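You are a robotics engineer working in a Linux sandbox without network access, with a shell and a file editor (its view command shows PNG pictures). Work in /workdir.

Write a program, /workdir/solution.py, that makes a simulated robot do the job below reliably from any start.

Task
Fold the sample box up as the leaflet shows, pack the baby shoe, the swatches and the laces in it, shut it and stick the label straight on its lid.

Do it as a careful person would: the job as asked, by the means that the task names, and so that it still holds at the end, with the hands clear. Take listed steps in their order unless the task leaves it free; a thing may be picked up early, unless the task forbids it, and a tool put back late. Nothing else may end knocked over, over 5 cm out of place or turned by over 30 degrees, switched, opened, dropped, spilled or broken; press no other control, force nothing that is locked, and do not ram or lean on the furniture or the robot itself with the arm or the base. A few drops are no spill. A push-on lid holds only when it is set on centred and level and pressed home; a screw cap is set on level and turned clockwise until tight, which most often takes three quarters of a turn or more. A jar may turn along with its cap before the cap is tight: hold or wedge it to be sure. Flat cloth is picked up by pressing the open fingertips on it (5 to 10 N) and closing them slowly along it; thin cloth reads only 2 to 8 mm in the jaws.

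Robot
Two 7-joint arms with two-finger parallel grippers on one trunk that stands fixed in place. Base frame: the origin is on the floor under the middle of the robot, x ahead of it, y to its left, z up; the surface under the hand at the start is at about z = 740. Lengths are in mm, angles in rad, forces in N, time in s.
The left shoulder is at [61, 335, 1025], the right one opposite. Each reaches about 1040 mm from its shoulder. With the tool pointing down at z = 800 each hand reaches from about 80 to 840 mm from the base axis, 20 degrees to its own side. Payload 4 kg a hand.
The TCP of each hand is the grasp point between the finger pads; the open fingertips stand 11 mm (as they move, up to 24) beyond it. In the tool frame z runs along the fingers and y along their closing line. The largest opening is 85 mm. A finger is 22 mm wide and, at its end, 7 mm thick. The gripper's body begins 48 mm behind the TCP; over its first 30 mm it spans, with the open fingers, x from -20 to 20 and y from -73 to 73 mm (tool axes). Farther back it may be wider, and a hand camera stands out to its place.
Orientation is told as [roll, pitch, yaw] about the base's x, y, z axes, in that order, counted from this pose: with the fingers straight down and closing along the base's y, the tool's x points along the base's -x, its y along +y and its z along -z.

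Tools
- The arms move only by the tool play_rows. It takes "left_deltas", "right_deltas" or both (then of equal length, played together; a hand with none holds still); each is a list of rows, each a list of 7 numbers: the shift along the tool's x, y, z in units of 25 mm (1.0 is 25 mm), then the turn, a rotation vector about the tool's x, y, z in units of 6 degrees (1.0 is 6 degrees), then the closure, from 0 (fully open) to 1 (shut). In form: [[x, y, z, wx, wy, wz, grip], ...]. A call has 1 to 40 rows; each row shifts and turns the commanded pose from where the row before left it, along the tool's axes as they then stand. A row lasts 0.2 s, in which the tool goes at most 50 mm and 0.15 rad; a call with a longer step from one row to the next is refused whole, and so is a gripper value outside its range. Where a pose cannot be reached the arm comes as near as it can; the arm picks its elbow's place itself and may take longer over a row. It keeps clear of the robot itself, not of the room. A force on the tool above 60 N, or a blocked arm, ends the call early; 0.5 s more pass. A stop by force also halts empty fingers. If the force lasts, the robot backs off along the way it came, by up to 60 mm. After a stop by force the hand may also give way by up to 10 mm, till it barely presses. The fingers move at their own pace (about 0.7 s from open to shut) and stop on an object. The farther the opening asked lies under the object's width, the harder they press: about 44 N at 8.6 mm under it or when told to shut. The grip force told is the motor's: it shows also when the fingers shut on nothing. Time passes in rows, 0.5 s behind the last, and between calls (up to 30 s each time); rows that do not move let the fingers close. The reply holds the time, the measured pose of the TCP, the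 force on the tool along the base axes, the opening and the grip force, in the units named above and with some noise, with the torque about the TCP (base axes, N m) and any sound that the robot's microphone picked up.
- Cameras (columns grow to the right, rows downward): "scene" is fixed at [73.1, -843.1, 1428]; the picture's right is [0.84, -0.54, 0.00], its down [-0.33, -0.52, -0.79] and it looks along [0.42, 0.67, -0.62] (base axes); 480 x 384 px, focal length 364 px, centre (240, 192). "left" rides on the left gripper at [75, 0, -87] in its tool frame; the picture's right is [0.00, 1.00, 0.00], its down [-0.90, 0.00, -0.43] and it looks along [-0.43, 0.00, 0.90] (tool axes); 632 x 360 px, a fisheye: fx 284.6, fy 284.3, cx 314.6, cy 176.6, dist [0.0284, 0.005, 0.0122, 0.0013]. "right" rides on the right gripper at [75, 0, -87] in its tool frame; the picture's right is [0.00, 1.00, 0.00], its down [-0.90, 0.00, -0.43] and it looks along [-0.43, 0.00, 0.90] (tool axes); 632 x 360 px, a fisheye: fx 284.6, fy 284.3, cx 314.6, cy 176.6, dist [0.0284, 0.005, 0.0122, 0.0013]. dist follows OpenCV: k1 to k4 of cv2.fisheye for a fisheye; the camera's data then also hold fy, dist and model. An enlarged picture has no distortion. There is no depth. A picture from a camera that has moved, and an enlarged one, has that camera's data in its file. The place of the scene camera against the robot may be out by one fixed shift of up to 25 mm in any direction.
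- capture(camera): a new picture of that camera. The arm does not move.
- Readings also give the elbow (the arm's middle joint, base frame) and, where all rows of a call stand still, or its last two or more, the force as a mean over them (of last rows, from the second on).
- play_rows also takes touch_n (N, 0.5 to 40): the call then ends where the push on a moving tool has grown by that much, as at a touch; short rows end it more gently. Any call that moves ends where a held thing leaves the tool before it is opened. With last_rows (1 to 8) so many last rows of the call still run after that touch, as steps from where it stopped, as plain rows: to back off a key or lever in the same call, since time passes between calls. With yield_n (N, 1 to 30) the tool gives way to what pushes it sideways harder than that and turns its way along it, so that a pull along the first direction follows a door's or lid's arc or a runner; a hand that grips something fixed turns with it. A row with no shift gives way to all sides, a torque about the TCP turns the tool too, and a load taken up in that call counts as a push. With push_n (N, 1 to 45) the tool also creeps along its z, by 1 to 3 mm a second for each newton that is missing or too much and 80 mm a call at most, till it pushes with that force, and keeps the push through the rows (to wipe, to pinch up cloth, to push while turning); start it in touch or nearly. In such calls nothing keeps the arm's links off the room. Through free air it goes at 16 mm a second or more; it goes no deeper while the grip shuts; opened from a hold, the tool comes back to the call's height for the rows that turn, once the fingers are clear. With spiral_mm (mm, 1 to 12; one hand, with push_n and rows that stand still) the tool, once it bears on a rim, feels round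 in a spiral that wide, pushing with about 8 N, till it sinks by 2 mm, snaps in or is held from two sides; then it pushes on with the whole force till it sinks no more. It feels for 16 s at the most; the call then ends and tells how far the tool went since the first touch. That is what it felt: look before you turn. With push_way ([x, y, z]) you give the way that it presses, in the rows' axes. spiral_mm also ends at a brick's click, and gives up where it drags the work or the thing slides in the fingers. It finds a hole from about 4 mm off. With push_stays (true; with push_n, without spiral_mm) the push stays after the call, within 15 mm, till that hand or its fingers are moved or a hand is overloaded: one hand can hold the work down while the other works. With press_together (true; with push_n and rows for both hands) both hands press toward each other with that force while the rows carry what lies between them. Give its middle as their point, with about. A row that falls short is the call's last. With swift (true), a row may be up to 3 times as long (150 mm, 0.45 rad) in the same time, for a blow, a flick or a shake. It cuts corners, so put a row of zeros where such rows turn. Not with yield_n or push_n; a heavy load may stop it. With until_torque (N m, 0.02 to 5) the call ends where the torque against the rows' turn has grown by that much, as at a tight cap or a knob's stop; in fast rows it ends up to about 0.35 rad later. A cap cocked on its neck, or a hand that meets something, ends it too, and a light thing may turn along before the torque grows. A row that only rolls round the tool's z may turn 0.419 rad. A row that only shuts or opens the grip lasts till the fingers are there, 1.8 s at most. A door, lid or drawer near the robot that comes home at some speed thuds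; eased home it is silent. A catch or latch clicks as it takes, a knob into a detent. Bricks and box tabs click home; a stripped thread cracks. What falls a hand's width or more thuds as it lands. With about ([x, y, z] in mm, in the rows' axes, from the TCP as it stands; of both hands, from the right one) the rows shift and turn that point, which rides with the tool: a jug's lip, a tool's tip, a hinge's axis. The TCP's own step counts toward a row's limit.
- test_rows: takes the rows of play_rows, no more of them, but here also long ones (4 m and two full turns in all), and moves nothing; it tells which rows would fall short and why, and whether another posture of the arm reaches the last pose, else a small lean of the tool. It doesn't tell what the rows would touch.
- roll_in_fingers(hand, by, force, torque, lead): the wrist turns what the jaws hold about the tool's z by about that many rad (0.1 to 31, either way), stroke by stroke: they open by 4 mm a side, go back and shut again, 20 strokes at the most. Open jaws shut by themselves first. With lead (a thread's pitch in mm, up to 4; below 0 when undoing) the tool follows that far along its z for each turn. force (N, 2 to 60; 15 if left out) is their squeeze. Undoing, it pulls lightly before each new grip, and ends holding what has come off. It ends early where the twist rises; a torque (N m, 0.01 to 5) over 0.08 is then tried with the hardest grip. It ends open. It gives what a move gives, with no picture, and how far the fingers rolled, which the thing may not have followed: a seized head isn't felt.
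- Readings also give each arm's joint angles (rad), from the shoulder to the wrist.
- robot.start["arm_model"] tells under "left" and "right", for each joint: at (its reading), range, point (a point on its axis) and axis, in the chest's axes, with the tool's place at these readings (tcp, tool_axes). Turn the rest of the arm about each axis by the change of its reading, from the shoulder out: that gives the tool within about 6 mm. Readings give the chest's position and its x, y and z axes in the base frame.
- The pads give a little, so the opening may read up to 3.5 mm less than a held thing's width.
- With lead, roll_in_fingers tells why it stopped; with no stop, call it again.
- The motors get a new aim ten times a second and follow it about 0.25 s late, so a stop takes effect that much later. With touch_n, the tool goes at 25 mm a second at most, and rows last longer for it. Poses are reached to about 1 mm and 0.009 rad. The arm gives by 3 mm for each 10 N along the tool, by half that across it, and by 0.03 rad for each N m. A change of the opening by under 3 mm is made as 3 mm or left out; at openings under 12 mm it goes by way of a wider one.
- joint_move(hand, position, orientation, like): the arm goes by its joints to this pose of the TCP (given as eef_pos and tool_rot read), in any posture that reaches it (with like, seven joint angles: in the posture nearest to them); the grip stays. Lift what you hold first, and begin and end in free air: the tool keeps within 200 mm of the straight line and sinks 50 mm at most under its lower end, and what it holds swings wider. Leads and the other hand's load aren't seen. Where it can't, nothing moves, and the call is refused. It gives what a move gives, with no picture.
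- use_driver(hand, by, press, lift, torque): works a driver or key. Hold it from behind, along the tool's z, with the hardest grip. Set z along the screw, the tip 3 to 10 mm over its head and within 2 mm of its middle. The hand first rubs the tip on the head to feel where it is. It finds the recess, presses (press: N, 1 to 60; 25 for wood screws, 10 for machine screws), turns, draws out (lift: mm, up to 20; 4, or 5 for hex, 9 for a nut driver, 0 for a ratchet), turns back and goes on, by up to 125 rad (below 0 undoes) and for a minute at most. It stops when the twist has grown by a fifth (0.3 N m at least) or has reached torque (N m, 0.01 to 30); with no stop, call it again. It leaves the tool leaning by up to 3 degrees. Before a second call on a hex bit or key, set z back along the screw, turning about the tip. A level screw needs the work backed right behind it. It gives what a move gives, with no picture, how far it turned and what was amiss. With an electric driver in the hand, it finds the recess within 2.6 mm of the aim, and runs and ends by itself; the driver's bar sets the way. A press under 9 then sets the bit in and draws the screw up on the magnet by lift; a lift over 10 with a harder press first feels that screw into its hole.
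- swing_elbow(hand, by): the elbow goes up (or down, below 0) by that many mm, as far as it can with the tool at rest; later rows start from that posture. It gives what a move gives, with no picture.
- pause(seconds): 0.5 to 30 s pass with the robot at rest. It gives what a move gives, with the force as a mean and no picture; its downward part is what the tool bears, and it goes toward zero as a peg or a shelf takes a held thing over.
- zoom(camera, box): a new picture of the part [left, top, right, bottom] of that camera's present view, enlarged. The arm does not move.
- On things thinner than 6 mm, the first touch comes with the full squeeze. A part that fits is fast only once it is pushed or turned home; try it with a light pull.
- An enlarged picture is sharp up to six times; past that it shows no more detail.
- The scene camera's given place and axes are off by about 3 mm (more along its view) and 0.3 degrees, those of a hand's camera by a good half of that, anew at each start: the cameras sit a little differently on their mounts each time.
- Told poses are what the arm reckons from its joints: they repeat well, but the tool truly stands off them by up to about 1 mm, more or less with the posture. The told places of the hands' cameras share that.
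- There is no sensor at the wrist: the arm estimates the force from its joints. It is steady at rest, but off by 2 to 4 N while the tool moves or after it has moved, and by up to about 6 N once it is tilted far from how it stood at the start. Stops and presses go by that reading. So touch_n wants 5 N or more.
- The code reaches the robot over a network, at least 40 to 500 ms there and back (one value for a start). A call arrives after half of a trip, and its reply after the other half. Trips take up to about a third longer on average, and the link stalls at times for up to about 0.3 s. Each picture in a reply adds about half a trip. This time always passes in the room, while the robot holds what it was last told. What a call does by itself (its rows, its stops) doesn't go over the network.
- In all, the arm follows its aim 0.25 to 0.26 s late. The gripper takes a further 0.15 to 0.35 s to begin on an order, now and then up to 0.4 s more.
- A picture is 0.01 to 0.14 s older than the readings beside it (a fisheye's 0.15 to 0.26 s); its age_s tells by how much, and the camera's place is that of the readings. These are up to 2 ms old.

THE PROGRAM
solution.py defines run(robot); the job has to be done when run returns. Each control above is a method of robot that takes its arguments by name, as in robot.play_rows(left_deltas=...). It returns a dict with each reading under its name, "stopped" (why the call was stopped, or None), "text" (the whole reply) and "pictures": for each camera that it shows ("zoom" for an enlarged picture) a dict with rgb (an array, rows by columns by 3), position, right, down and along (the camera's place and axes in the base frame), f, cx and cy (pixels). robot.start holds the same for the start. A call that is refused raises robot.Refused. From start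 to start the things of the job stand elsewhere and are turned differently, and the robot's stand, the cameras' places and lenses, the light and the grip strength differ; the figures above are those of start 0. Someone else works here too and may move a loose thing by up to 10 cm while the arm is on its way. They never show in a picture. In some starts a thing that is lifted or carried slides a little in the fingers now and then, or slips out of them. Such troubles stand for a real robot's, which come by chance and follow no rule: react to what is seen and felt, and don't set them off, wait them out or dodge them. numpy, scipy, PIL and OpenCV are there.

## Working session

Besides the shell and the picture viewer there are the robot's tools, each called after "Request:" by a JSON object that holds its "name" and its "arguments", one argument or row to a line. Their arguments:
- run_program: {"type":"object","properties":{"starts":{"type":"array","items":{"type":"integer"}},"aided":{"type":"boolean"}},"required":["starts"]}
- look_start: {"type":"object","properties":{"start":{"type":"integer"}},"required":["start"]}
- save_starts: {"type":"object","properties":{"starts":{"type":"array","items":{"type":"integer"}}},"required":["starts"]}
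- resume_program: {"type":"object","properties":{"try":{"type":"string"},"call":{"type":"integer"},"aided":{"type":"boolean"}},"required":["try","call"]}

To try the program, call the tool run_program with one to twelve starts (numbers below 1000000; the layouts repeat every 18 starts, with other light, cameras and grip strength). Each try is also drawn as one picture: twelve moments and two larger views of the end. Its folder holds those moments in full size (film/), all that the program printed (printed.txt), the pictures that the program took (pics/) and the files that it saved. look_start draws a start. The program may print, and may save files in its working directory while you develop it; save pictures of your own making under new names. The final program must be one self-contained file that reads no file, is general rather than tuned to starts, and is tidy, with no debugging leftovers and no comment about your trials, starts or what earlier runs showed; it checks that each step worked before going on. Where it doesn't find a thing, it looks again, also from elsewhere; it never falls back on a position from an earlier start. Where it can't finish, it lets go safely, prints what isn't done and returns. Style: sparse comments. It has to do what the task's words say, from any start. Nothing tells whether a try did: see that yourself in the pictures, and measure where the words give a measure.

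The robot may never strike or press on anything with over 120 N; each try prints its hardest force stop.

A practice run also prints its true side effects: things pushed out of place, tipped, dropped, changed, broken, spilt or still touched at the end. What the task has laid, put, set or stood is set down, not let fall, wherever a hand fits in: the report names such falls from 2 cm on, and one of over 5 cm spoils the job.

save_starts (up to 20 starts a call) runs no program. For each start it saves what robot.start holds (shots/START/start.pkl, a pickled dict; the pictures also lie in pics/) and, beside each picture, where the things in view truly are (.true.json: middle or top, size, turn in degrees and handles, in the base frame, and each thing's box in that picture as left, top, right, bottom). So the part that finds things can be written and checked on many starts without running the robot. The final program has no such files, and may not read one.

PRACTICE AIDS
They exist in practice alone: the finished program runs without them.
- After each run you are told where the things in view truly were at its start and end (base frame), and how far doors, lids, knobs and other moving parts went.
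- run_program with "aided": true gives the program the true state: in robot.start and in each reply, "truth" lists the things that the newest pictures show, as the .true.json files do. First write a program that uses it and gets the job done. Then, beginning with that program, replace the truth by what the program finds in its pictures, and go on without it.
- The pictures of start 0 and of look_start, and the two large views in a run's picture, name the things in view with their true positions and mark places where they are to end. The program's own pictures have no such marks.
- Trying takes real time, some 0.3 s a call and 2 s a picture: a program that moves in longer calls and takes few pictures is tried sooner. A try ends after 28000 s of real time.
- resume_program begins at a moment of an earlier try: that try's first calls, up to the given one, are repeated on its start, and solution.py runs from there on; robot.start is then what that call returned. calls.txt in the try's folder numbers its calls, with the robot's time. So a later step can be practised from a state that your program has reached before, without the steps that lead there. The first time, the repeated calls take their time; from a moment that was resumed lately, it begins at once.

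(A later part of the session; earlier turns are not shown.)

Request:
{"name": "run_program", "arguments": {
  "starts": [8,12],
  "aided": true
}}

```text
start 8: the program ran to its end; ended at 125 s after 57 calls; force stops 0; side effects: none; picture: runs/020_start8/film.png
truly, at the start (base frame, mm): sample box middle [387.0, -6.0, 741.0], turned -94.0 degrees; baby shoe middle [378.0, -318.0, 762.0], turned -71.0 degrees; sample box inside top [391.0, -6.0, 743.0], turned -94.0 degrees; swatches middle [501.0, -303.0, 748.0], turned -14.0 degrees; laces middle [342.0, 334.0, 749.0], turned 126.0 degrees; label middle [545.0, 301.0, 815.0], turned -74.0 degrees; sample box right inner wall middle [373.0, -207.0, 741.0], turned to 0.0 degrees (shut 90.0, open 0.0); sample box right back ear middle [475.0, -131.0, 741.0], turned to 0.0 degrees (shut 90.0, open 0.0); sample box right wall top middle [376.0, -171.0, 741.0], turned to 0.0 degrees (shut 90.0, open 0.0); sample box right outer wall middle [378.0, -133.0, 741.0], turned to 0.0 degrees (shut 90.0, open 0.0); sample box right lid wing middle [574.0, -127.0, 741.0], turned to 0.0 degrees (shut 90.0, open 0.0); football boot middle [483.0, -458.0, 775.0], turned 90.0 degrees; leaflet middle [742.0, -367.0, 873.0], turned -91.0 degrees; sample box left wall top middle [399.0, 158.0, 741.0], turned to 0.0 degrees (shut 90.0, open 0.0); sample box left inner wall middle [402.0, 195.0, 741.0], turned to 0.0 degrees (shut 90.0, open 0.0); sample box left outer wall middle [396.0, 121.0, 741.0], turned to 0.0 degrees (shut 90.0, open 0.0)
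truly, at the end (base frame, mm): sample box middle [399.0, 17.0, 742.0], turned -94.0 degrees; baby shoe middle [378.0, -318.0, 762.0], turned -71.0 degrees; sample box inside top [403.0, 16.0, 743.0], turned -94.0 degrees; swatches middle [501.0, -303.0, 748.0], turned -14.0 degrees; laces middle [342.0, 334.0, 749.0], turned 126.0 degrees; label middle [545.0, 301.0, 815.0], turned -74.0 degrees; sample box left front ear middle [359.0, 117.0, 781.0], turned to 74.6 degrees (shut 90.0, open 0.0); sample box left inner wall middle [411.0, 187.0, 790.0], turned to 70.0 degrees (shut 90.0, open 0.0); sample box left outer wall middle [408.0, 143.0, 749.0], turned to 11.9 degrees (shut 90.0, open 0.0); sample box front wall middle [325.0, 22.0, 774.0], turned to 72.9 degrees (shut 90.0, open 0.0); sample box left wall top middle [411.0, 180.0, 756.0], turned to 0.4 degrees (shut 90.0, open 0.0); sample box left back ear middle [493.0, 129.0, 766.0], turned to -1.3 degrees (shut 90.0, open 0.0); sample box back wall middle [485.0, 10.0, 767.0], turned to 48.5 degrees (shut 90.0, open 0.0); sample box right front ear middle [316.0, -96.0, 773.0], turned to -1.1 degrees (shut 90.0, open 0.0); sample box right outer wall middle [389.0, -110.0, 742.0], turned to 0.1 degrees (shut 90.0, open 0.0); sample box right back ear middle [476.0, -108.0, 766.0], turned to -1.2 degrees (shut 90.0, open 0.0)
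truly, parts that move: sample box right inner wall turns from 90 (shut) to 0 (open) degrees: 0 at the start, 0 to 0 on the way, -0 at the end; sample box right back ear turns from 90 (shut) to 0 (open) degrees: 0 at the start, -1.2 to 0.3 on the way, -1.2 at the end; sample box right wall top turns from 90 (shut) to 0 (open) degrees: 0 at the start, 0 to 0 on the way, -0 at the end; sample box right outer wall turns from 90 (shut) to 0 (open) degrees: 0 at the start, -2 to 0.3 on the way, 0.1 at the end; sample box right lid wing turns from 90 (shut) to 0 (open) degrees: 0 at the start, 0 to 0.2 on the way, 0.2 at the end; sample box left wall top turns from 90 (shut) to 0 (open) degrees: 0 at the start, 0 to 10 on the way, 0.4 at the end; sample box left inner wall turns from 90 (shut) to 0 (open) degrees: 0 at the start, 0 to 128.5 on the way, 70 at the end; sample box left outer wall turns from 90 (shut) to 0 (open) degrees: 0 at the start, -0.1 to 30.6 on the way, 11.9 at the end
landing [19.0, 400.0, 20.0, -5.0, 24.0]
push L64.4 t13 r[-134.9 -31.4 0.1] d[9 0 0] f[-15 3 1] l[9.8 -24.1 3.9] d[-11 3 -16] f[13 -2 28] box388,-6,741,-4/0
a20 t15 r[-128.5 -32.8 21.8] d[8 2 1] f[-12 1 0] box391,-6,741,-3/0 F19
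a82 t17 r[-81.1 -32.0 65.9] d[3 1 -4] f[-7 -2 10] F76
at wall -1 t23 r[-82.2 -50.6 39.7] d[-1 1 0] f[0 -1 2] w64 F40
pinched t29 r[-82.1 -49.2 42.0] d[-1 -1 -2] f[1 3 2] w3 box389,-6,742,-3/0 F62
not listed ('back wall', 'lid', 'front wall')
air t35 r[-92.5 -49.7 312.4] d[-0 -0 0] f[2 0 -0] w3 l[236.0 162.3 161.2] d[1 -2 -1] f[7 -2 -0] w85 box439,0,989,1/27 F20
air t39
lid t41 r[-92.6 -49.7 312.5] d[-0 -0 0] f[2 0 0] w3 l[206.5 63.4 138.4] d[0 -1 -1] f[7 -2 -0] w3 box440,0,990,0/27 Lid-1
front over t45 r[-44.7 -48.5 171.2] d[-0 -2 -2] f[2 1 2] w4 l[165.3 62.6 322.5] d[1 -1 -1] f[8 -4 -4] w3 box440,1,899,1/28 F139 B20 Lid4 RFe-4 RO-2
up t56 r[-69.7 -48.4 46.9] d[-0 -2 -3] f[-1 -1 6] w3 l[-11.9 62.2 163.3] d[1 -0 -0] f[12 -1 2] w3 box399,21,743,-4/1 F84 B112 Lid3 LFe-1 RFe-1 RO0
over t58 r[-70.1 -48.0 46.9] d[0 -2 -3] f[-2 3 6] w3 l[-7.4 63.0 155.7] d[0 -1 -4] f[8 -1 9] w3 box399,22,741,-4/0 F82 B134 Lid-33
back t66 r[-69.5 -48.4 46.6] d[-0 -2 -3] f[-3 3 8] w3 l[127.8 62.7 165.3] d[1 -1 -1] f[7 -3 1] w3 box400,21,743,-5/1 F84 B80 Lid-20 LBe-1 RBe-1
walls ALL F82 B71 Lid-17 T0 LFe-1 LBe-1 RFe-1 RBe-1 LO? LT? LI? RO0 RT-0 RI? LW0 RW?
free t69 box400,20,741,-5/0 F82 B71
not listed ('left back ear', 'left front ear')
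ear t87 l[32.3 57.1 25.8] d[1 0 0] f[4 0 0] box399,19,741,-4/0 B48
off t88
ear t92 l[-32.5 56.6 25.8] d[-0 0 0] f[6 0 -0] F80 LFe146
off t94 F73 LFe76
ears t96 l[-1.0 247.2 8.2] d[1 0 -0] f[2 -1 1] LFe75
push L63.2 t99 l[-0.6 237.8 0.1] d[0 -6 -1] f[4 9 1] r[-0.6 -31.0 2.7] d[-3 -3 -10] f[0 -1 22]
a20 t100 l[-1.4 232.3 21.8] d[1 -6 -1] f[2 12 2] box399,17,741,-4/0 LT9 LI10
a88 t103 l[-0.8 177.0 66.3] d[-0 -0 -5] f[3 1 11] LT4 LI80
hem t107 l[-0.2 244.1 22.7] d[0 0 -1] f[3 -1 -1] LT1 LI42
half t110 l[-0.4 131.3 87.6] d[0 -0 -1] f[5 1 0] LO31 LT10 LI79
level t113 l[0.1 73.3 64.3] d[-0 -0 -1] f[4 -1 2] w46 LFe76 LO14 LT8 LI128
down t118 l[-0.3 83.2 37.3] d[0 1 -0] f[3 -0 1] w18 LFe75 LO12 LT0 LI70
squeezed t120 l[-0.6 89.6 33.3] d[1 0 -0] f[3 -1 1]
open t122 l[-0.0 89.2 33.3] d[0 1 -0] f[3 -0 1] w25
free t123 box399,17,742,-4/0
side ALL F73 B48 Lid? T? LFe75 LBe-1 RFe-1 RBe-1 LO12 LT0 LI70 RO0 RT? RI? LW? RW?

start 12: the program ran to its end; ended at 104 s after 57 calls; force stops 0; side effects: none; picture: runs/020_start12/film.png
truly, at the start (base frame, mm): sample box middle [532.0, 60.0, 741.0], turned -81.0 degrees; baby shoe middle [625.0, -255.0, 762.0], turned -11.0 degrees; sample box inside top [536.0, 60.0, 743.0], turned -81.0 degrees; swatches middle [333.0, -173.0, 748.0], turned 163.0 degrees; laces middle [340.0, 398.0, 749.0], turned -23.0 degrees; label middle [623.0, 323.0, 815.0], turned -94.0 degrees; label feeder middle [660.0, 321.0, 777.0], turned -94.0 degrees; sample box left inner wall middle [500.0, 259.0, 741.0], turned to 0.0 degrees (shut 90.0, open 0.0); sample box left wall top middle [506.0, 222.0, 741.0], turned to 0.0 degrees (shut 90.0, open 0.0); sample box left outer wall middle [512.0, 186.0, 741.0], turned to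 0.0 degrees (shut 90.0, open 0.0); sample box right wall top middle [559.0, -103.0, 741.0], turned to 0.0 degrees (shut 90.0, open 0.0); sample box left back ear middle [609.0, 192.0, 741.0], turned to 0.0 degrees (shut 90.0, open 0.0); sample box right inner wall middle [565.0, -139.0, 741.0], turned to 0.0 degrees (shut 90.0, open 0.0); sample box right outer wall middle [553.0, -66.0, 741.0], turned to 0.0 degrees (shut 90.0, open 0.0); sample box right front ear middle [456.0, -73.0, 741.0], turned to -0.0 degrees (shut 90.0, open 0.0); sample box right back ear middle [647.0, -42.0, 741.0], turned to 0.0 degrees (shut 90.0, open 0.0)
truly, at the end (base frame, mm): sample box middle [457.0, -7.0, 742.0], turned -89.0 degrees; baby shoe middle [625.0, -255.0, 762.0], turned -11.0 degrees; sample box inside top [461.0, -7.0, 743.0], turned -89.0 degrees; swatches middle [333.0, -173.0, 748.0], turned 163.0 degrees; laces middle [340.0, 398.0, 749.0], turned -23.0 degrees; label middle [616.0, 295.0, 815.0], turned -95.0 degrees; sample box left front ear middle [408.0, 91.0, 781.0], turned to 73.2 degrees (shut 90.0, open 0.0); sample box left outer wall middle [456.0, 121.0, 743.0], turned to 1.9 degrees (shut 90.0, open 0.0); sample box front wall middle [383.0, -7.0, 773.0], turned to 71.3 degrees (shut 90.0, open 0.0); sample box left back ear middle [541.0, 113.0, 767.0], turned to -1.3 degrees (shut 90.0, open 0.0); sample box back wall middle [542.0, -5.0, 768.0], turned to 51.8 degrees (shut 90.0, open 0.0); sample box left wall top middle [455.0, 158.0, 744.0], turned to -0.4 degrees (shut 90.0, open 0.0); sample box left inner wall middle [455.0, 187.0, 766.0], turned to 40.2 degrees (shut 90.0, open 0.0); sample box right front ear middle [384.0, -126.0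, 772.0], turned to -1.2 degrees (shut 90.0, open 0.0); sample box right back ear middle [543.0, -124.0, 767.0], turned to -0.9 degrees (shut 90.0, open 0.0); sample box right outer wall middle [459.0, -134.0, 742.0], turned to 0.1 degrees (shut 90.0, open 0.0)
truly, parts that move: sample box left inner wall turns from 90 (shut) to 0 (open) degrees: 0 at the start, 0 to 77.7 on the way, 40.2 at the end; sample box left wall top turns from 90 (shut) to 0 (open) degrees: 0 at the start, -0.4 to 9.2 on the way, -0.4 at the end; sample box left outer wall turns from 90 (shut) to 0 (open) degrees: 0 at the start, -0.1 to 1.9 on the way, 1.9 at the end; sample box right wall top turns from 90 (shut) to 0 (open) degrees: 0 at the start, 0 to 0.1 on the way, 0.1 at the end; sample box left back ear turns from 90 (shut) to 0 (open) degrees: 0 at the start, -5.1 to 0 on the way, -1.3 at the end; sample box right inner wall turns from 90 (shut) to 0 (open) degrees: 0 at the start, 0 to 0 on the way, -0 at the end; sample box right outer wall turns from 90 (shut) to 0 (open) degrees: 0 at the start, -1.9 to 0.1 on the way, 0.1 at the end; sample box right front ear turns from 90 (shut) to 0 (open) degrees: -0 at the start, -9.7 to -0 on the way, -1.2 at the end
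landing [29.0, 460.0, 0.0, 0.0, 31.0]
push L65.8 t10 r[-136.3 -31.0 0.1] d[10 -1 2] f[-13 -1 3] l[9.6 -24.7 4.5] d[-12 4 -20] f[6 -3 27] box532,60,741,9/0
a20 t12 r[-132.6 -31.1 21.5] d[10 -0 3] f[-12 0 -0] F19
a82 t14 r[-81.5 -30.7 62.9] d[2 -1 -0] f[-3 -0 1] F81
at wall -1 t19 r[-82.6 -49.9 39.8] d[-0 -0 0] f[1 1 2] w64 F43
pinched t24 r[-82.9 -49.7 40.1] d[0 -0 -0] f[1 1 1] w3 box532,60,742,9/0 F64
not listed ('back wall', 'lid', 'front wall')
air t29 r[-91.4 -50.7 312.9] d[-1 1 -0] f[2 1 1] w3 l[237.7 160.5 159.6] d[-1 0 0] f[-2 -5 -0] w85 box440,-1,992,0/27 F20
air t31 box440,-1,991,0/27 |the left forearm leant on something, up to 16 N
lid t33 r[-91.4 -50.7 312.9] d[-1 1 -0] f[1 1 1] w3 l[207.5 62.1 136.8] d[-1 -0 0] f[-1 -5 1] w3 box440,-1,992,0/27
front over t37 r[-44.4 -49.1 170.2] d[-1 -1 -1] f[-3 -0 3] w3 l[167.8 62.6 321.2] d[-2 -1 1] f[1 -4 -3] w3 box441,0,897,0/24 F139 B25 Lid2 RFe-4 RO-2
up t46 r[-70.3 -50.2 44.6] d[0 0 -1] f[-0 -1 -0] w3 l[-10.7 62.5 163.9] d[-1 -0 -1] f[-2 -3 0] w3 box459,-1,742,0/0 F82 B113 LFe-1 RFe-1 RO0
over t49 r[-70.8 -50.4 44.6] d[1 0 -1] f[-0 -1 2] w3 l[-6.5 62.0 157.4] d[-1 -0 -5] f[-2 -2 10] w3 box459,-1,741,0/0 B136 Lid-36 LBe-1 RBe-1
back t56 r[-70.1 -50.6 44.6] d[0 1 -1] f[1 -0 0] w3 l[128.9 61.7 164.8] d[-0 0 -0] f[-3 -5 1] w3 box460,-1,742,0/0 B82 Lid-22
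walls ALL F81 B72 Lid? T0 LFe-1 LBe-1 RFe-1 RBe-1 LO? LT? LI? RO0 RT0 RI? LW-0 RW?
free t59 box459,-2,741,0/0 F81 B72
not listed ('left back ear', 'left front ear')
ear t74 l[32.9 56.4 26.5] d[0 1 -0] f[-0 -3 1] box458,-4,741,0/0 B51
off t75
ear t79 l[-32.4 56.8 26.3] d[-1 0 -0] f[-0 -2 2] box458,-4,741,1/0 F79 LFe144
off t80 F71 LFe74
ears t82 l[-0.2 247.3 7.5] d[0 0 0] f[-1 -1 1]
push L63.3 t84 l[-0.2 237.9 0.3] d[-0 -7 -1] f[-1 11 5] r[-0.3 -32.5 2.8] d[-4 -1 -11] f[-0 -1 21]
a20 t85 l[-0.6 232.0 20.9] d[-0 -6 1] f[1 9 2] box458,-6,741,1/0 LT9 LI9
a88 t88 l[0.1 176.6 66.0] d[-2 0 -4] f[-1 2 8] LT7 LI78
hem t91 l[-0.3 243.2 21.2] d[0 1 1] f[-0 -1 1] LT1 LI39
half t94 l[0.0 130.4 87.4] d[-0 1 -1] f[-1 -2 1] LO2 LT-0 LI40
level t96 l[-0.5 72.0 64.3] d[0 1 -1] f[-1 -1 -0] w46
down t99 l[-0.4 83.5 37.3] d[0 1 -0] f[-0 -2 2] w18
squeezed t100 l[-0.2 88.9 33.7] d[0 1 -1] f[-0 -2 1]
open t102 l[-0.3 88.9 33.7] d[0 1 -1] f[-0 -2 1] w25
free t103 box457,-7,742,1/0
side ALL F71 B52 Lid? T? LFe73 LBe-1 RFe-1 RBe-1 LO2 LT-0 LI40 RO0 RT? RI? LW? RW?
```

```bash
cd /workdir; ls; ls dev runs; wc -l dev/*.py; cat dev/core.py
```

```text
__pycache__
dev
pics
runs
shots
solution.py
start0
tmp
dev:
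aid.py
base.py
cam.py
core.py
dbg.py
e1.py
e2.py
e3.py
e4.py
e5.py
e6.py
e7.py
e8.py
e9.py
fake.py
fold.py
kin.py
land.py
lay.py
mk.sh
mont.py
ops.py
tools.py

runs:
002_start2
003_start1
004_start1
005_start12
006_start1
007_start1
008_start1
009_start10
010_start10
011_start10
012_start10
013_start1
013_start14
013_start16
014_start13
014_start14
014_start16
014_start8
015_start14
015_start15
016_start14
016_start15
017_start15
018_start14
018_start15
019_start12
019_start8
020_start12
020_start8
   25 dev/aid.py
  122 dev/base.py
   34 dev/cam.py
  196 dev/core.py
   65 dev/dbg.py
   30 dev/e1.py
   56 dev/e2.py
   32 dev/e3.py
   90 dev/e4.py
   94 dev/e5.py
   44 dev/e6.py
   30 dev/e7.py
   19 dev/e8.py
   11 dev/e9.py
   50 dev/fake.py
  141 dev/fold.py
   31 dev/kin.py
   21 dev/land.py
   31 dev/lay.py
   15 dev/mont.py
   65 dev/ops.py
   23 dev/tools.py
 1225 total
import math

import cv2
import numpy as np
from scipy.spatial.transform import Rotation as Rot

R0 = np.diag([-1.0, 1.0, -1.0])
TABLE = 740.0
CARD = 2.8
L, R = 1, -1
NAME = {L: 'left', R: 'right'}


def V(*a):
    return np.array(a, float)


def unit(v):
    v = np.asarray(v, float)
    return v / np.linalg.norm(v)


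def cs(deg):
    return V(math.cos(math.radians(deg)), math.sin(math.radians(deg)))


def turn(axis, deg):
    return cv2.Rodrigues(np.asarray(axis, float) * math.radians(deg))[0]


def rz(deg):
    return turn((0, 0, 1), deg)


def rotvec(M):
    return Rot.from_matrix(M).as_rotvec()


def wrap(deg, period=360.0):
    return (deg + period / 2) % period - period / 2


# ---------------------------------------------------------------- arms
# A hand pose is [x, y, z, yaw, lean_x, lean_y, gap]: the point between the fingertips, the turn about the
# tool's axis, the way the wrist leans from the vertical (degrees) and the opening.

def tip_len(gap):
    return float(np.interp(gap, [0, 21, 42, 64, 85], [23.8, 23.5, 21.6, 17.6, 10.8]))


def tool_axes(q):
    return turn((-q[5], q[4], 0), 1) @ rz(q[3]) @ R0


def tcp(q):
    M = tool_axes(q)
    return q[:3] - M[:, 2] * tip_len(q[6]), M


def posed(tip, M, gap, near):
    """The hand pose with the tool axes M, its yaw counted nearest to `near`."""
    up = -M[:, 2]
    side = np.hypot(*up[:2])
    lean = up[:2] / max(side, 1e-9) * math.degrees(math.atan2(side, up[2]))
    flat = turn((-lean[1], lean[0], 0), -1) @ M @ R0
    return V(*tip, near + wrap(math.degrees(math.atan2(flat[1, 0], flat[0, 0])) - near), *lean, gap)


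def shifted(q, d=(0, 0, 0), gap=None):
    q = q.copy()
    q[:3] += d
    if gap is not None:
        q[6] = gap
    return q


def raised(q, dz, gap=None):
    return shifted(q, (0, 0, dz), gap)


def backed(q, d, gap=None):
    return shifted(q, -tool_axes(q)[:, 2] * d, gap)


class Frame:
    """A place on the table: u ahead, v to the left, w up."""

    def __init__(self, x, y, yaw):
        self.o, self.yaw, self.M = V(x, y, TABLE), yaw, rz(yaw)

    def tilted(self, lift, pitch):
        """The same frame lifted, with its far end raised about the front crease."""
        F = Frame(*self.o[:2], self.yaw)
        F.M = self.M @ turn((0, -1, 0), pitch)
        F.o = self.at(-64, 0, lift) + F.M @ V(64, 0, 0)
        return F

    def grip(self, s, tip, up, camera, gap, yaw):
        m = V(1, s, 1)
        z, x = -self.M @ (unit(up) * m), self.M @ (unit(camera) * m)
        return posed(self.at(*(tip * m)), np.column_stack([x, np.cross(z, x), z]), gap, self.yaw + s * yaw)

    def at(self, *p):
        return self.o + self.M @ V(*p)

    def local(self, p):
        return (np.asarray(p) - self.o) @ self.M

    def pose(self, s, u, v, w, yaw=0.0, lu=0.0, lv=0.0, gap=0.0):
        """Hand pose, written for the left side (s = L) and mirrored for the right."""
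        return V(*self.at(u, s * v, w), self.yaw + s * yaw, *(self.M @ V(lu, s * lv, 0))[:2], gap)


class Arms:
    def __init__(self, robot):
        self.robot = robot
        self.last = robot.start
        self.aim = {}
        for h in NAME:
            roll = math.degrees(self.read(h, 'joint angles')[6])
            self.aim[h] = V(0, 0, 0, h * (150 - roll), 0, 0, self.width(h) if self.width(h) > 4 else 0)
            self.settle(h)

    def read(self, h, key):
        return self.last[NAME[h] + '_' + key]

    def force(self, h):
        return V(*self.read(h, 'wrist_force'))

    def width(self, h):
        return min(85.0, self.read(h, 'gripper_width'))

    def pose(self, h):
        M = Rot.from_euler('xyz', self.read(h, 'tool_rot')).as_matrix() @ R0
        gap = self.aim[h][6]
        return posed(V(*self.read(h, 'eef_pos')) + M[:, 2] * tip_len(gap), M, gap, self.aim[h][3])

    def settle(self, h):
        self.aim[h] = self.pose(h)

    @staticmethod
    def steps(a, b, speed, spin):
        n = 1
        while True:
            ends = [tcp(a + (b - a) * i / n) for i in range(n + 1)]
            need = max(max(np.linalg.norm(q - p) / speed, math.degrees(np.linalg.norm(rotvec(M.T @ N))) / spin)
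                       for (p, M), (q, N) in zip(ends, ends[1:]))
            if need <= 1.001:
                return n
            n = max(n + 1, math.ceil(n * need - 0.01))

    def rows(self, h, way, counts):
        q, out = self.aim[h], []
        p, M = tcp(q)
        for goal, n in zip(way, counts):
            for i in range(1, n + 1):
                mid = q + (goal - q) * i / n
                p1, M1 = tcp(mid)
                row = [*(p1 - p) @ M / 25, *np.degrees(rotvec(M.T @ M1)) / 6, 1 - goal[6] / 85]
                out.append(([float(x) for x in row], mid))
                p, M = p1, M1
            q = goal
        return out

    def go(self, ways, speed=40.0, spin=8.0, wait=0, abreast=False, **kw):
        """Moves the hands through their lists of poses at `speed` mm and `spin` degrees a row."""
        counts = {h: [self.steps(a, b, speed, spin) for a, b in zip([self.aim[h], *way], way)] for h, way in ways.items()}
        if abreast:
            counts = dict.fromkeys(ways, np.max(list(counts.values()), 0))
        rows = {h: self.rows(h, way, counts[h]) for h, way in ways.items()}
        n = max(map(len, rows.values())) + wait
        for r in rows.values():
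            r += [([0.0] * 6 + r[-1][0][6:], r[-1][1])] * (n - len(r))
        for i in range(0, n, 40):
            self.last = self.robot.play_rows(**{NAME[h] + '_deltas': [x[0] for x in r[i:i + 40]] for h, r in rows.items()}, **kw)
            cut = bool(self.last['stopped']) or 'out of reach' in self.last['text']
            for h, r in rows.items():
                self.aim[h] = r[min(n, i + 40) - 1][1]
                if cut:
                    self.settle(h)
            if cut:
                return False
        return True

    def move(self, h, *way, **kw):
        return self.go({h: way}, **kw)

    def pause(self, seconds):
        self.last = self.robot.pause(seconds=seconds)

    def repose(self, h, q, like):
        p, M = tcp(q)
        self.last = self.robot.joint_move(hand=NAME[h], position=[float(x) for x in p], like=[math.radians(a) for a in like],
                                          orientation=[float(a) for a in Rot.from_matrix(M @ R0).as_euler('xyz')])
        self.aim[h] = shifted(q, gap=self.aim[h][6])
        self.settle(h)
```

```bash
cd /workdir; cat dev/ops.py dev/fold.py dev/e9.py dev/dbg.py dev/aid.py dev/mk.sh
```

```text
def travel(A, goals, z=130.0):
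    """Up, across and down to the goals; ends at rest in free air."""
    ways = {}
    for h, q in goals.items():
        a = A.aim[h]
        ways[h] = [raised(a, max(0, TABLE + z - a[2])), raised(q, max(0, TABLE + z - q[2])), q]
    A.go(ways, speed=45, spin=8.4)
    for h in goals:
        A.settle(h)


def give(h, q):
    """The arm's compliance at a pose, in mm for each N."""
    r = V(q[0] - 60, q[1] - h * 330, 0) / 1000
    d, z = np.linalg.norm(r), V(0, 0, 1)
    side = np.cross(z, r)
    return (np.diag([0.7, 0.7, 0.3 + 1.05 * d * d]) + 0.9 * np.outer(side, side)
            + 0.48 * (np.outer(r, z) + np.outer(z, r)))


def pushing(h, q, f):
    """The aim at which the fingertip stands at q and pushes with the force f."""
    return shifted(q, give(h, q) @ np.asarray(f, float))


def press(A, h, q, n, bias=(0, 0, 0)):
    A.move(h, q, pushing(h, q, V(*bias) + (0, 0, -n)), speed=7)


class Crease:
    """Fingertip poses in the plane across a crease; e points from the crease out along the flat flap."""

    def __init__(self, B, s, at, e, yaw):
        self.B, self.s, self.at, self.e, self.yaw = B, s, V(*at), V(*e), yaw
        self.out = B.M @ V(e[0], s * e[1], 0)

    def tip(self, x, w, lean=0.0, gap=0.0):
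        return self.B.pose(self.s, *(self.at + self.e * x), w, self.yaw, *(self.e * lean), gap)

    def corner(self, a, r):
        c, sn = cs(a)
        return self.tip(r * c + 1.4 * sn + 6.5, 1.4 + r * sn - 1.4 * c)

    def vector(self, a, radial, along):
        c, sn = cs(a)
        return self.out * (radial * c - along * sn) + V(0, 0, radial * sn + along * c)


def arc(a0, a1, r, step=8.0):
    return np.linspace(a0, a1, int(abs(math.radians(a1 - a0)) * r / step) + 2)[1:]


def peel(A, h, C, length, squeeze, lift, ends):
    first = pushing(h, C.corner(0, length), C.vector(0, -squeeze(0), -2))
    A.move(h, pushing(h, C.corner(0, length + 7), (0, 0, -2)), first, speed=5)
    length += np.clip((A.pose(h) - C.corner(0, length))[:3] @ C.out, -4, 4)
    log(A, 'push L%.1f' % length, [h, -h], C.B)
    P = lambda a: pushing(h, C.corner(a, length), C.vector(a, -squeeze(a), lift * min(1, a / 14) - 0.5))
    a0 = 0
    for a1 in ends:
        A.move(h, *map(P, [a0, *arc(a0, a1, length, 6 if a0 == 0 else 10)]))
        log(A, 'a%d' % a1, [h], C.B)
        a0 = a1


# ---------------------------------------------------------------- folding
def span(a, b, step):
    return np.linspace(a, b, int(abs(b - a) / step) + 2)[1:]


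def front_grip(B, h, a, gap=0.0):
    e = V(-cs(a)[0], 0, cs(a)[1])
    return B.grip(h, V(-64, 50, 1.4) + 43 * e, e, (0, -1, 0), gap, 90)


def lid_grip(B, h, a, gap=0.0, bend=0.0):
    wall, e, v = V(cs(a)[0], 0, cs(a)[1]), V(cs(a + bend)[0], 0, cs(a + bend)[1]), V(0, 1, 0)
    c, s = cs(80)
    return B.grip(h, V(64, 62, 1.4) + 68.3 * wall + 110 * e, c * e + s * v, c * v - s * e, gap, 270)


def raise_front(A, B):
    h = R if B.at(-235, 0, 0)[1] > 0 else L
    hold = B.pose(-h, 10, -25, CARD + 2.8, 180, lu=8, lv=25)
    C = Crease(B, h, (-64, 30), (-1, 0), 90)
    travel(A, {-h: raised(hold, 6), h: raised(C.corner(0, 74.5), 6)}, 80)
    see(A, 'front wall')
    press(A, -h, hold, 30, 7 * C.out)
    peel(A, h, C, 67.5, lambda a: 15 - a / 12, 3.5, (20, 82))
    A.pause(2)
    A.move(h, C.tip(45, 80), backed(front_grip(B, h, 64, 64), 45), front_grip(B, h, 64, 64), speed=25)
    log(A, 'at wall %d' % h, [h], B)
    A.move(h, front_grip(B, h, 64), wait=3)
    A.move(-h, backed(hold, 60), Frame(445, 0, 0).pose(-h, 60, 330, 220, 220, lv=45))
    log(A, 'pinched', [h], B)
    return h


def between(B, D, t):
    return Frame(*(B.o + (D.o - B.o) * t)[:2], B.yaw + (D.yaw - B.yaw) * t)


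def raise_back(A, B, D, h):
    E = Frame(445, 0, 0)
    air = E.tilted(280, -22)
    A.go({h: [front_grip(B.tilted(240, 0), h, 56), front_grip(air, h, 25)], -h: [backed(lid_grip(air, -h, 0, 85), 100)]}, speed=35)
    see(A, 'back wall', 'lid', 'front wall')
    log(A, 'air', [h, -h], E)
    air = E.tilted(280, SEEN.get('front wall', 25) - 47)
    A.move(-h, backed(lid_grip(air, -h, -2, 85), 90), lid_grip(air, -h, -2, 85), speed=30)
    log(A, 'air', [], E)
    A.move(-h, lid_grip(air, -h, -2), wait=3, speed=10)
    log(A, 'lid', [h, -h], E)

    def carry(start, end, n):
        """Both hands: share of the way to D, lift, pitch, front wall, back wall, lid."""
        path = [(between(E, D, t).tilted(lift, pitch), f, b, lid) for t, lift, pitch, f, b, lid in np.linspace(start, end, n + 1)[1:]]
        A.go({h: [front_grip(F, h, f) for F, f, b, lid in path], -h: [lid_grip(F, -h, b, 0, lid) for F, f, b, lid in path]},
             abreast=True, speed=35)
        return end

    now = (0, 280, SEEN.get('front wall', 25) - 47, SEEN.get('front wall', 25), -2, 0)
    now = carry(now, (0, 130, 25, 142, 25, 0), 16)
    log(A, 'front over', [h, -h], E)
    A.pause(4.5)
    now = carry(now, (1, 70, 0, 82, 75, 0), 10)
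    now = carry(now, (1, 0, 0, 82, 115, 0), 7)
    log(A, 'up', [h, -h], D)
    now = carry(now, (1, 0, 0, 82, 142, -43), 8)
    log(A, 'over', [h, -h], D)
    A.pause(4.5)
    now = carry(now, (1, 0, 0, 82, 82, -22), 8)
    log(A, 'back', [h, -h], D)
    free = {h: front_grip(D, h, 82, 30), -h: lid_grip(D, -h, 82, 50, -22)}
    A.go({k: [q] for k, q in free.items()}, wait=2)
    A.go({k: [backed(q, 50 if k == h else 100)] for k, q in free.items()})
    survey(A, 'walls')
    log(A, 'free', [], D)


def ear_pose(B, s, end, a):
    c, sn = cs(a)
    off = 1.4 + 11 * abs(c) + 6 * max(sn, 0)
    return B.pose(s, end * (68 - 46 * sn + off * c), 90 + 46 * c + off * sn, 26, 0, 0, 30)


def fold_ear(A, B, s, end):
    first = ear_pose(B, s, end, -9)
    A.move(s, backed(first, 70), first, *(ear_pose(B, s, end, a) for a in span(0, 150, 20)), speed=30)
    log(A, 'ear', [s], B)
    A.move(s, backed(A.aim[s], 75))
    log(A, 'off', [], B)


def hem(a, b, top):
    """Where the inner wall hangs, and its direction, with the outer wall at a and the rolled edge bent by b."""
    return V(93.3, 1.4) + 68 * cs(a) + 6.8 * cs(a + top), cs(a + b), cs(a + b - 90)


def on_inner(B, s, a, b, top, d, lean, gap):
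    H, e, n = hem(a, b, top)
    up, inward = cs(90 - lean), cs(180 - lean)
    clear = 1.4 - min(0, 6.5 * inward @ n, (13 * inward + 6 * up) @ n)
    return B.pose(s, 0, *(H + d * e + clear * n - gap / 2 * inward), 0, 0, lean, gap)


def under_inner(B, s, a, b, lean):
    H, e, n = hem(a, b, 5)
    return B.pose(s, 0, *(H + 66 * e + (11, -17)), 0, 0, lean)


def roll_side(A, B, s):
    hold = B.pose(-s, 0, 30, CARD + 1, 0, lv=8)
    travel(A, {-s: raised(hold, 8), s: backed(ear_pose(B, s, 1, -9), 70)}, 150)
    name = NAME[s]
    see(A, name + ' back ear', name + ' front ear')
    press(A, -s, hold, 22)
    fold_ear(A, B, s, 1)
    fold_ear(A, B, s, -1)
    C = Crease(B, s, (0, 168.1), (0, 1), 0)
    A.move(s, C.tip(80, 90), raised(C.corner(0, 73), 8))
    log(A, 'ears', [s], B)
    see(A, name + ' inner wall', name + ' outer wall', name + ' wall top')
    peel(A, s, C, 66, lambda a: 11 - a / 20, 2.5, (20, 88))
    A.pause(1)
    A.move(s, C.tip(45, 70), C.tip(82, 40, 10), C.tip(76, 22, 10), speed=30)
    log(A, 'hem', [s], B)
    A.move(s, under_inner(B, s, 0, 40, 10), under_inner(B, s, 0, 58, 14), under_inner(B, s, 2, 75, 18),
           on_inner(B, s, 8, 86, 8, 46, 22, 0), on_inner(B, s, 22, 88, 8, 46, 26, 0), on_inner(B, s, 36, 88, 8, 46, 28, 0), speed=20)
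    log(A, 'half', [s], B)
    A.move(s, on_inner(B, s, 50, 88, 9, 44, 30, 25), on_inner(B, s, 62, 88, 10, 43, 30, 50), on_inner(B, s, 74, 88, 11, 42, 30, 70),
           on_inner(B, s, 86, 92, 13, 40, 28, 65), on_inner(B, s, 91, 95, 15, 38, 25, 46), speed=12)
    log(A, 'level', [s], B)
    A.robot.capture(camera='scene')
    A.move(s, on_inner(B, s, 91, 108, 17, 37, 16, 41), on_inner(B, s, 91, 122, 20, 37, 8, 37), on_inner(B, s, 91, 136, 25, 38, 0, 31),
           on_inner(B, s, 91, 150, 30, 39, 0, 25), on_inner(B, s, 91, 162, 35, 40, 0, 18), speed=5, spin=4)
    log(A, 'down', [s], B)
    A.move(s, B.pose(s, 0, 90, 33), wait=3)
    log(A, 'squeezed', [s], B)
    A.move(s, B.pose(s, 0, 90, 33, gap=25), wait=2)
    log(A, 'open', [s], B)
    A.go({s: [B.pose(s, 0, 90, 100, gap=25)], -s: [backed(hold, 100)]})
    log(A, 'free', [], B)
    survey(A, 'side')


def run(robot):
    A = Arms(robot)
    B = true_frame(A)
    D = true_landing(A, B)
    h = raise_front(A, B)
    raise_back(A, B, D, h)
    if SEEN.get('back wall', 0) < 50:
        return
    roll_side(A, true_frame(A), L)


SHORT = {'front wall': 'F', 'back wall': 'B', 'lid': 'Lid', 'tuck flap': 'T', 'left front ear': 'LFe', 'left back ear': 'LBe',
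         'right front ear': 'RFe', 'right back ear': 'RBe', 'left outer wall': 'LO', 'left wall top': 'LT', 'left inner wall': 'LI',
         'right outer wall': 'RO', 'right wall top': 'RT', 'right inner wall': 'RI', 'left lid wing': 'LW', 'right lid wing': 'RW'}
SEEN = {}


def truth(r):
    return {t['name']: t for t in r.get('truth', [])}


def true_frame(A):
    b = truth(A.last)['sample box']
    return Frame(*b['centre'][:2], wrap(b['yaw'] + 90))


def see(A, *names):
    best = None
    for cam in ('left', 'right', 'scene'):
        T = truth(A.robot.capture(camera=cam))
        if all('sample box ' + n in T for n in names):
            return
    print('not listed', names)


def survey(A, tag=''):
    T = {}
    for cam in ('scene', 'left', 'right'):
        T.update(truth(A.robot.capture(camera=cam)))
    print(tag, 'ALL', ' '.join('%s%.0f' % (v, T['sample box ' + k]['now']) if 'sample box ' + k in T else v + '?' for k, v in SHORT.items()))
    return T


def log(A, tag='', hands=(), B=None):
    T = truth(A.last)
    s = '%s t%.0f' % (tag, A.last['t'])
    for h in hands:
        p, f = A.pose(h)[:3], A.force(h)
        d = A.aim[h][:3] - p
        if B is not None:
            p, f, d = B.local(p), f @ B.M, d @ B.M
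        s += ' %s[%.1f %.1f %.1f] d[%.0f %.0f %.0f] f[%.0f %.0f %.0f]' % (NAME[h][0], *p, *d, *f)
        if A.width(h) > 1:
            s += ' w%.0f' % A.width(h)
    if 'sample box' in T:
        b = T['sample box']
        k = '%d,%d,%d,%d/%d' % (*b['centre'], wrap(b['yaw'] + 90), b['tilt'])
        if SEEN.get('box') != k:
            s += ' box' + k
        SEEN['box'] = k
    for k, v in SHORT.items():
        if 'sample box ' + k in T:
            a = T['sample box ' + k]['now']
            if abs(a - SEEN.get(k, 0)) > 0.9:
                s += ' %s%.0f' % (v, a)
                SEEN[k] = a
    if A.last['stopped']:
        s += ' STOP:' + ''
    for ln in A.last['text'].split('\n'):
        if ln and not ln.startswith(('t:', 'left_', 'right_', 'chest', 'left joints', 'right joints')):
            if SEEN.get(ln) is None or not ln.startswith('stops so'):
                s += ' |' + ln[:260]
            SEEN[ln] = 1
    print(s)


EDGE = {514: 283, 467: 275, 400: 245, 384: 215, 404: 215, 510: 380, 490: 370, 369: 220, 387: 243, 373: 210, 495: 365, 408: 250,
        532: 283, 376: 215, 499: 305, 439: 305, 431: 283}


def true_landing(A, B):
    T = {}
    for cam in ('left', 'right', 'scene'):
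        T.update(truth(A.robot.capture(camera=cam)))
    g = np.linspace(-0.5, 0.5, 9)
    P = np.array([Frame(*t['centre'][:2], t['yaw']).at(t['size'][0] * i, t['size'][1] * j, 0)[:2] for n, t in T.items()
                  if 'size' in t and 'centre' in t and not n.startswith('sample') for i in g for j in g])
    edge = EDGE.get(int(B.o[0]), B.o[0] - 150)
    dist = lambda q, c, h: np.linalg.norm(np.maximum(abs(q - c) - h, 0), axis=-1).min()
    best = (-1e9,)
    for yaw in range(-20, 21, 5):
        for x in range(max(int(edge) + 85, 400), 481, 10):
            for y in range(-100, 121, 10):
                F = Frame(x, y, yaw)
                q = (P - F.o[:2]) @ F.M[:2, :2]
                d = min(dist(q, V(0, 0), V(66, 237)), dist(q, V(0, 255), V(30, 20)), dist(q, V(0, -255), V(30, 20)))
                best = max(best, (min(d, 30) - 0.6 * abs(yaw) - abs(y) / 30 - abs(x - 440) / 30, x, y, yaw, d))
    print('landing', np.round(best).tolist())
    return Frame(*best[1:4])
#!/bin/bash
cd /workdir; cat "$@" > solution.py; python3 -m py_compile solution.py
```

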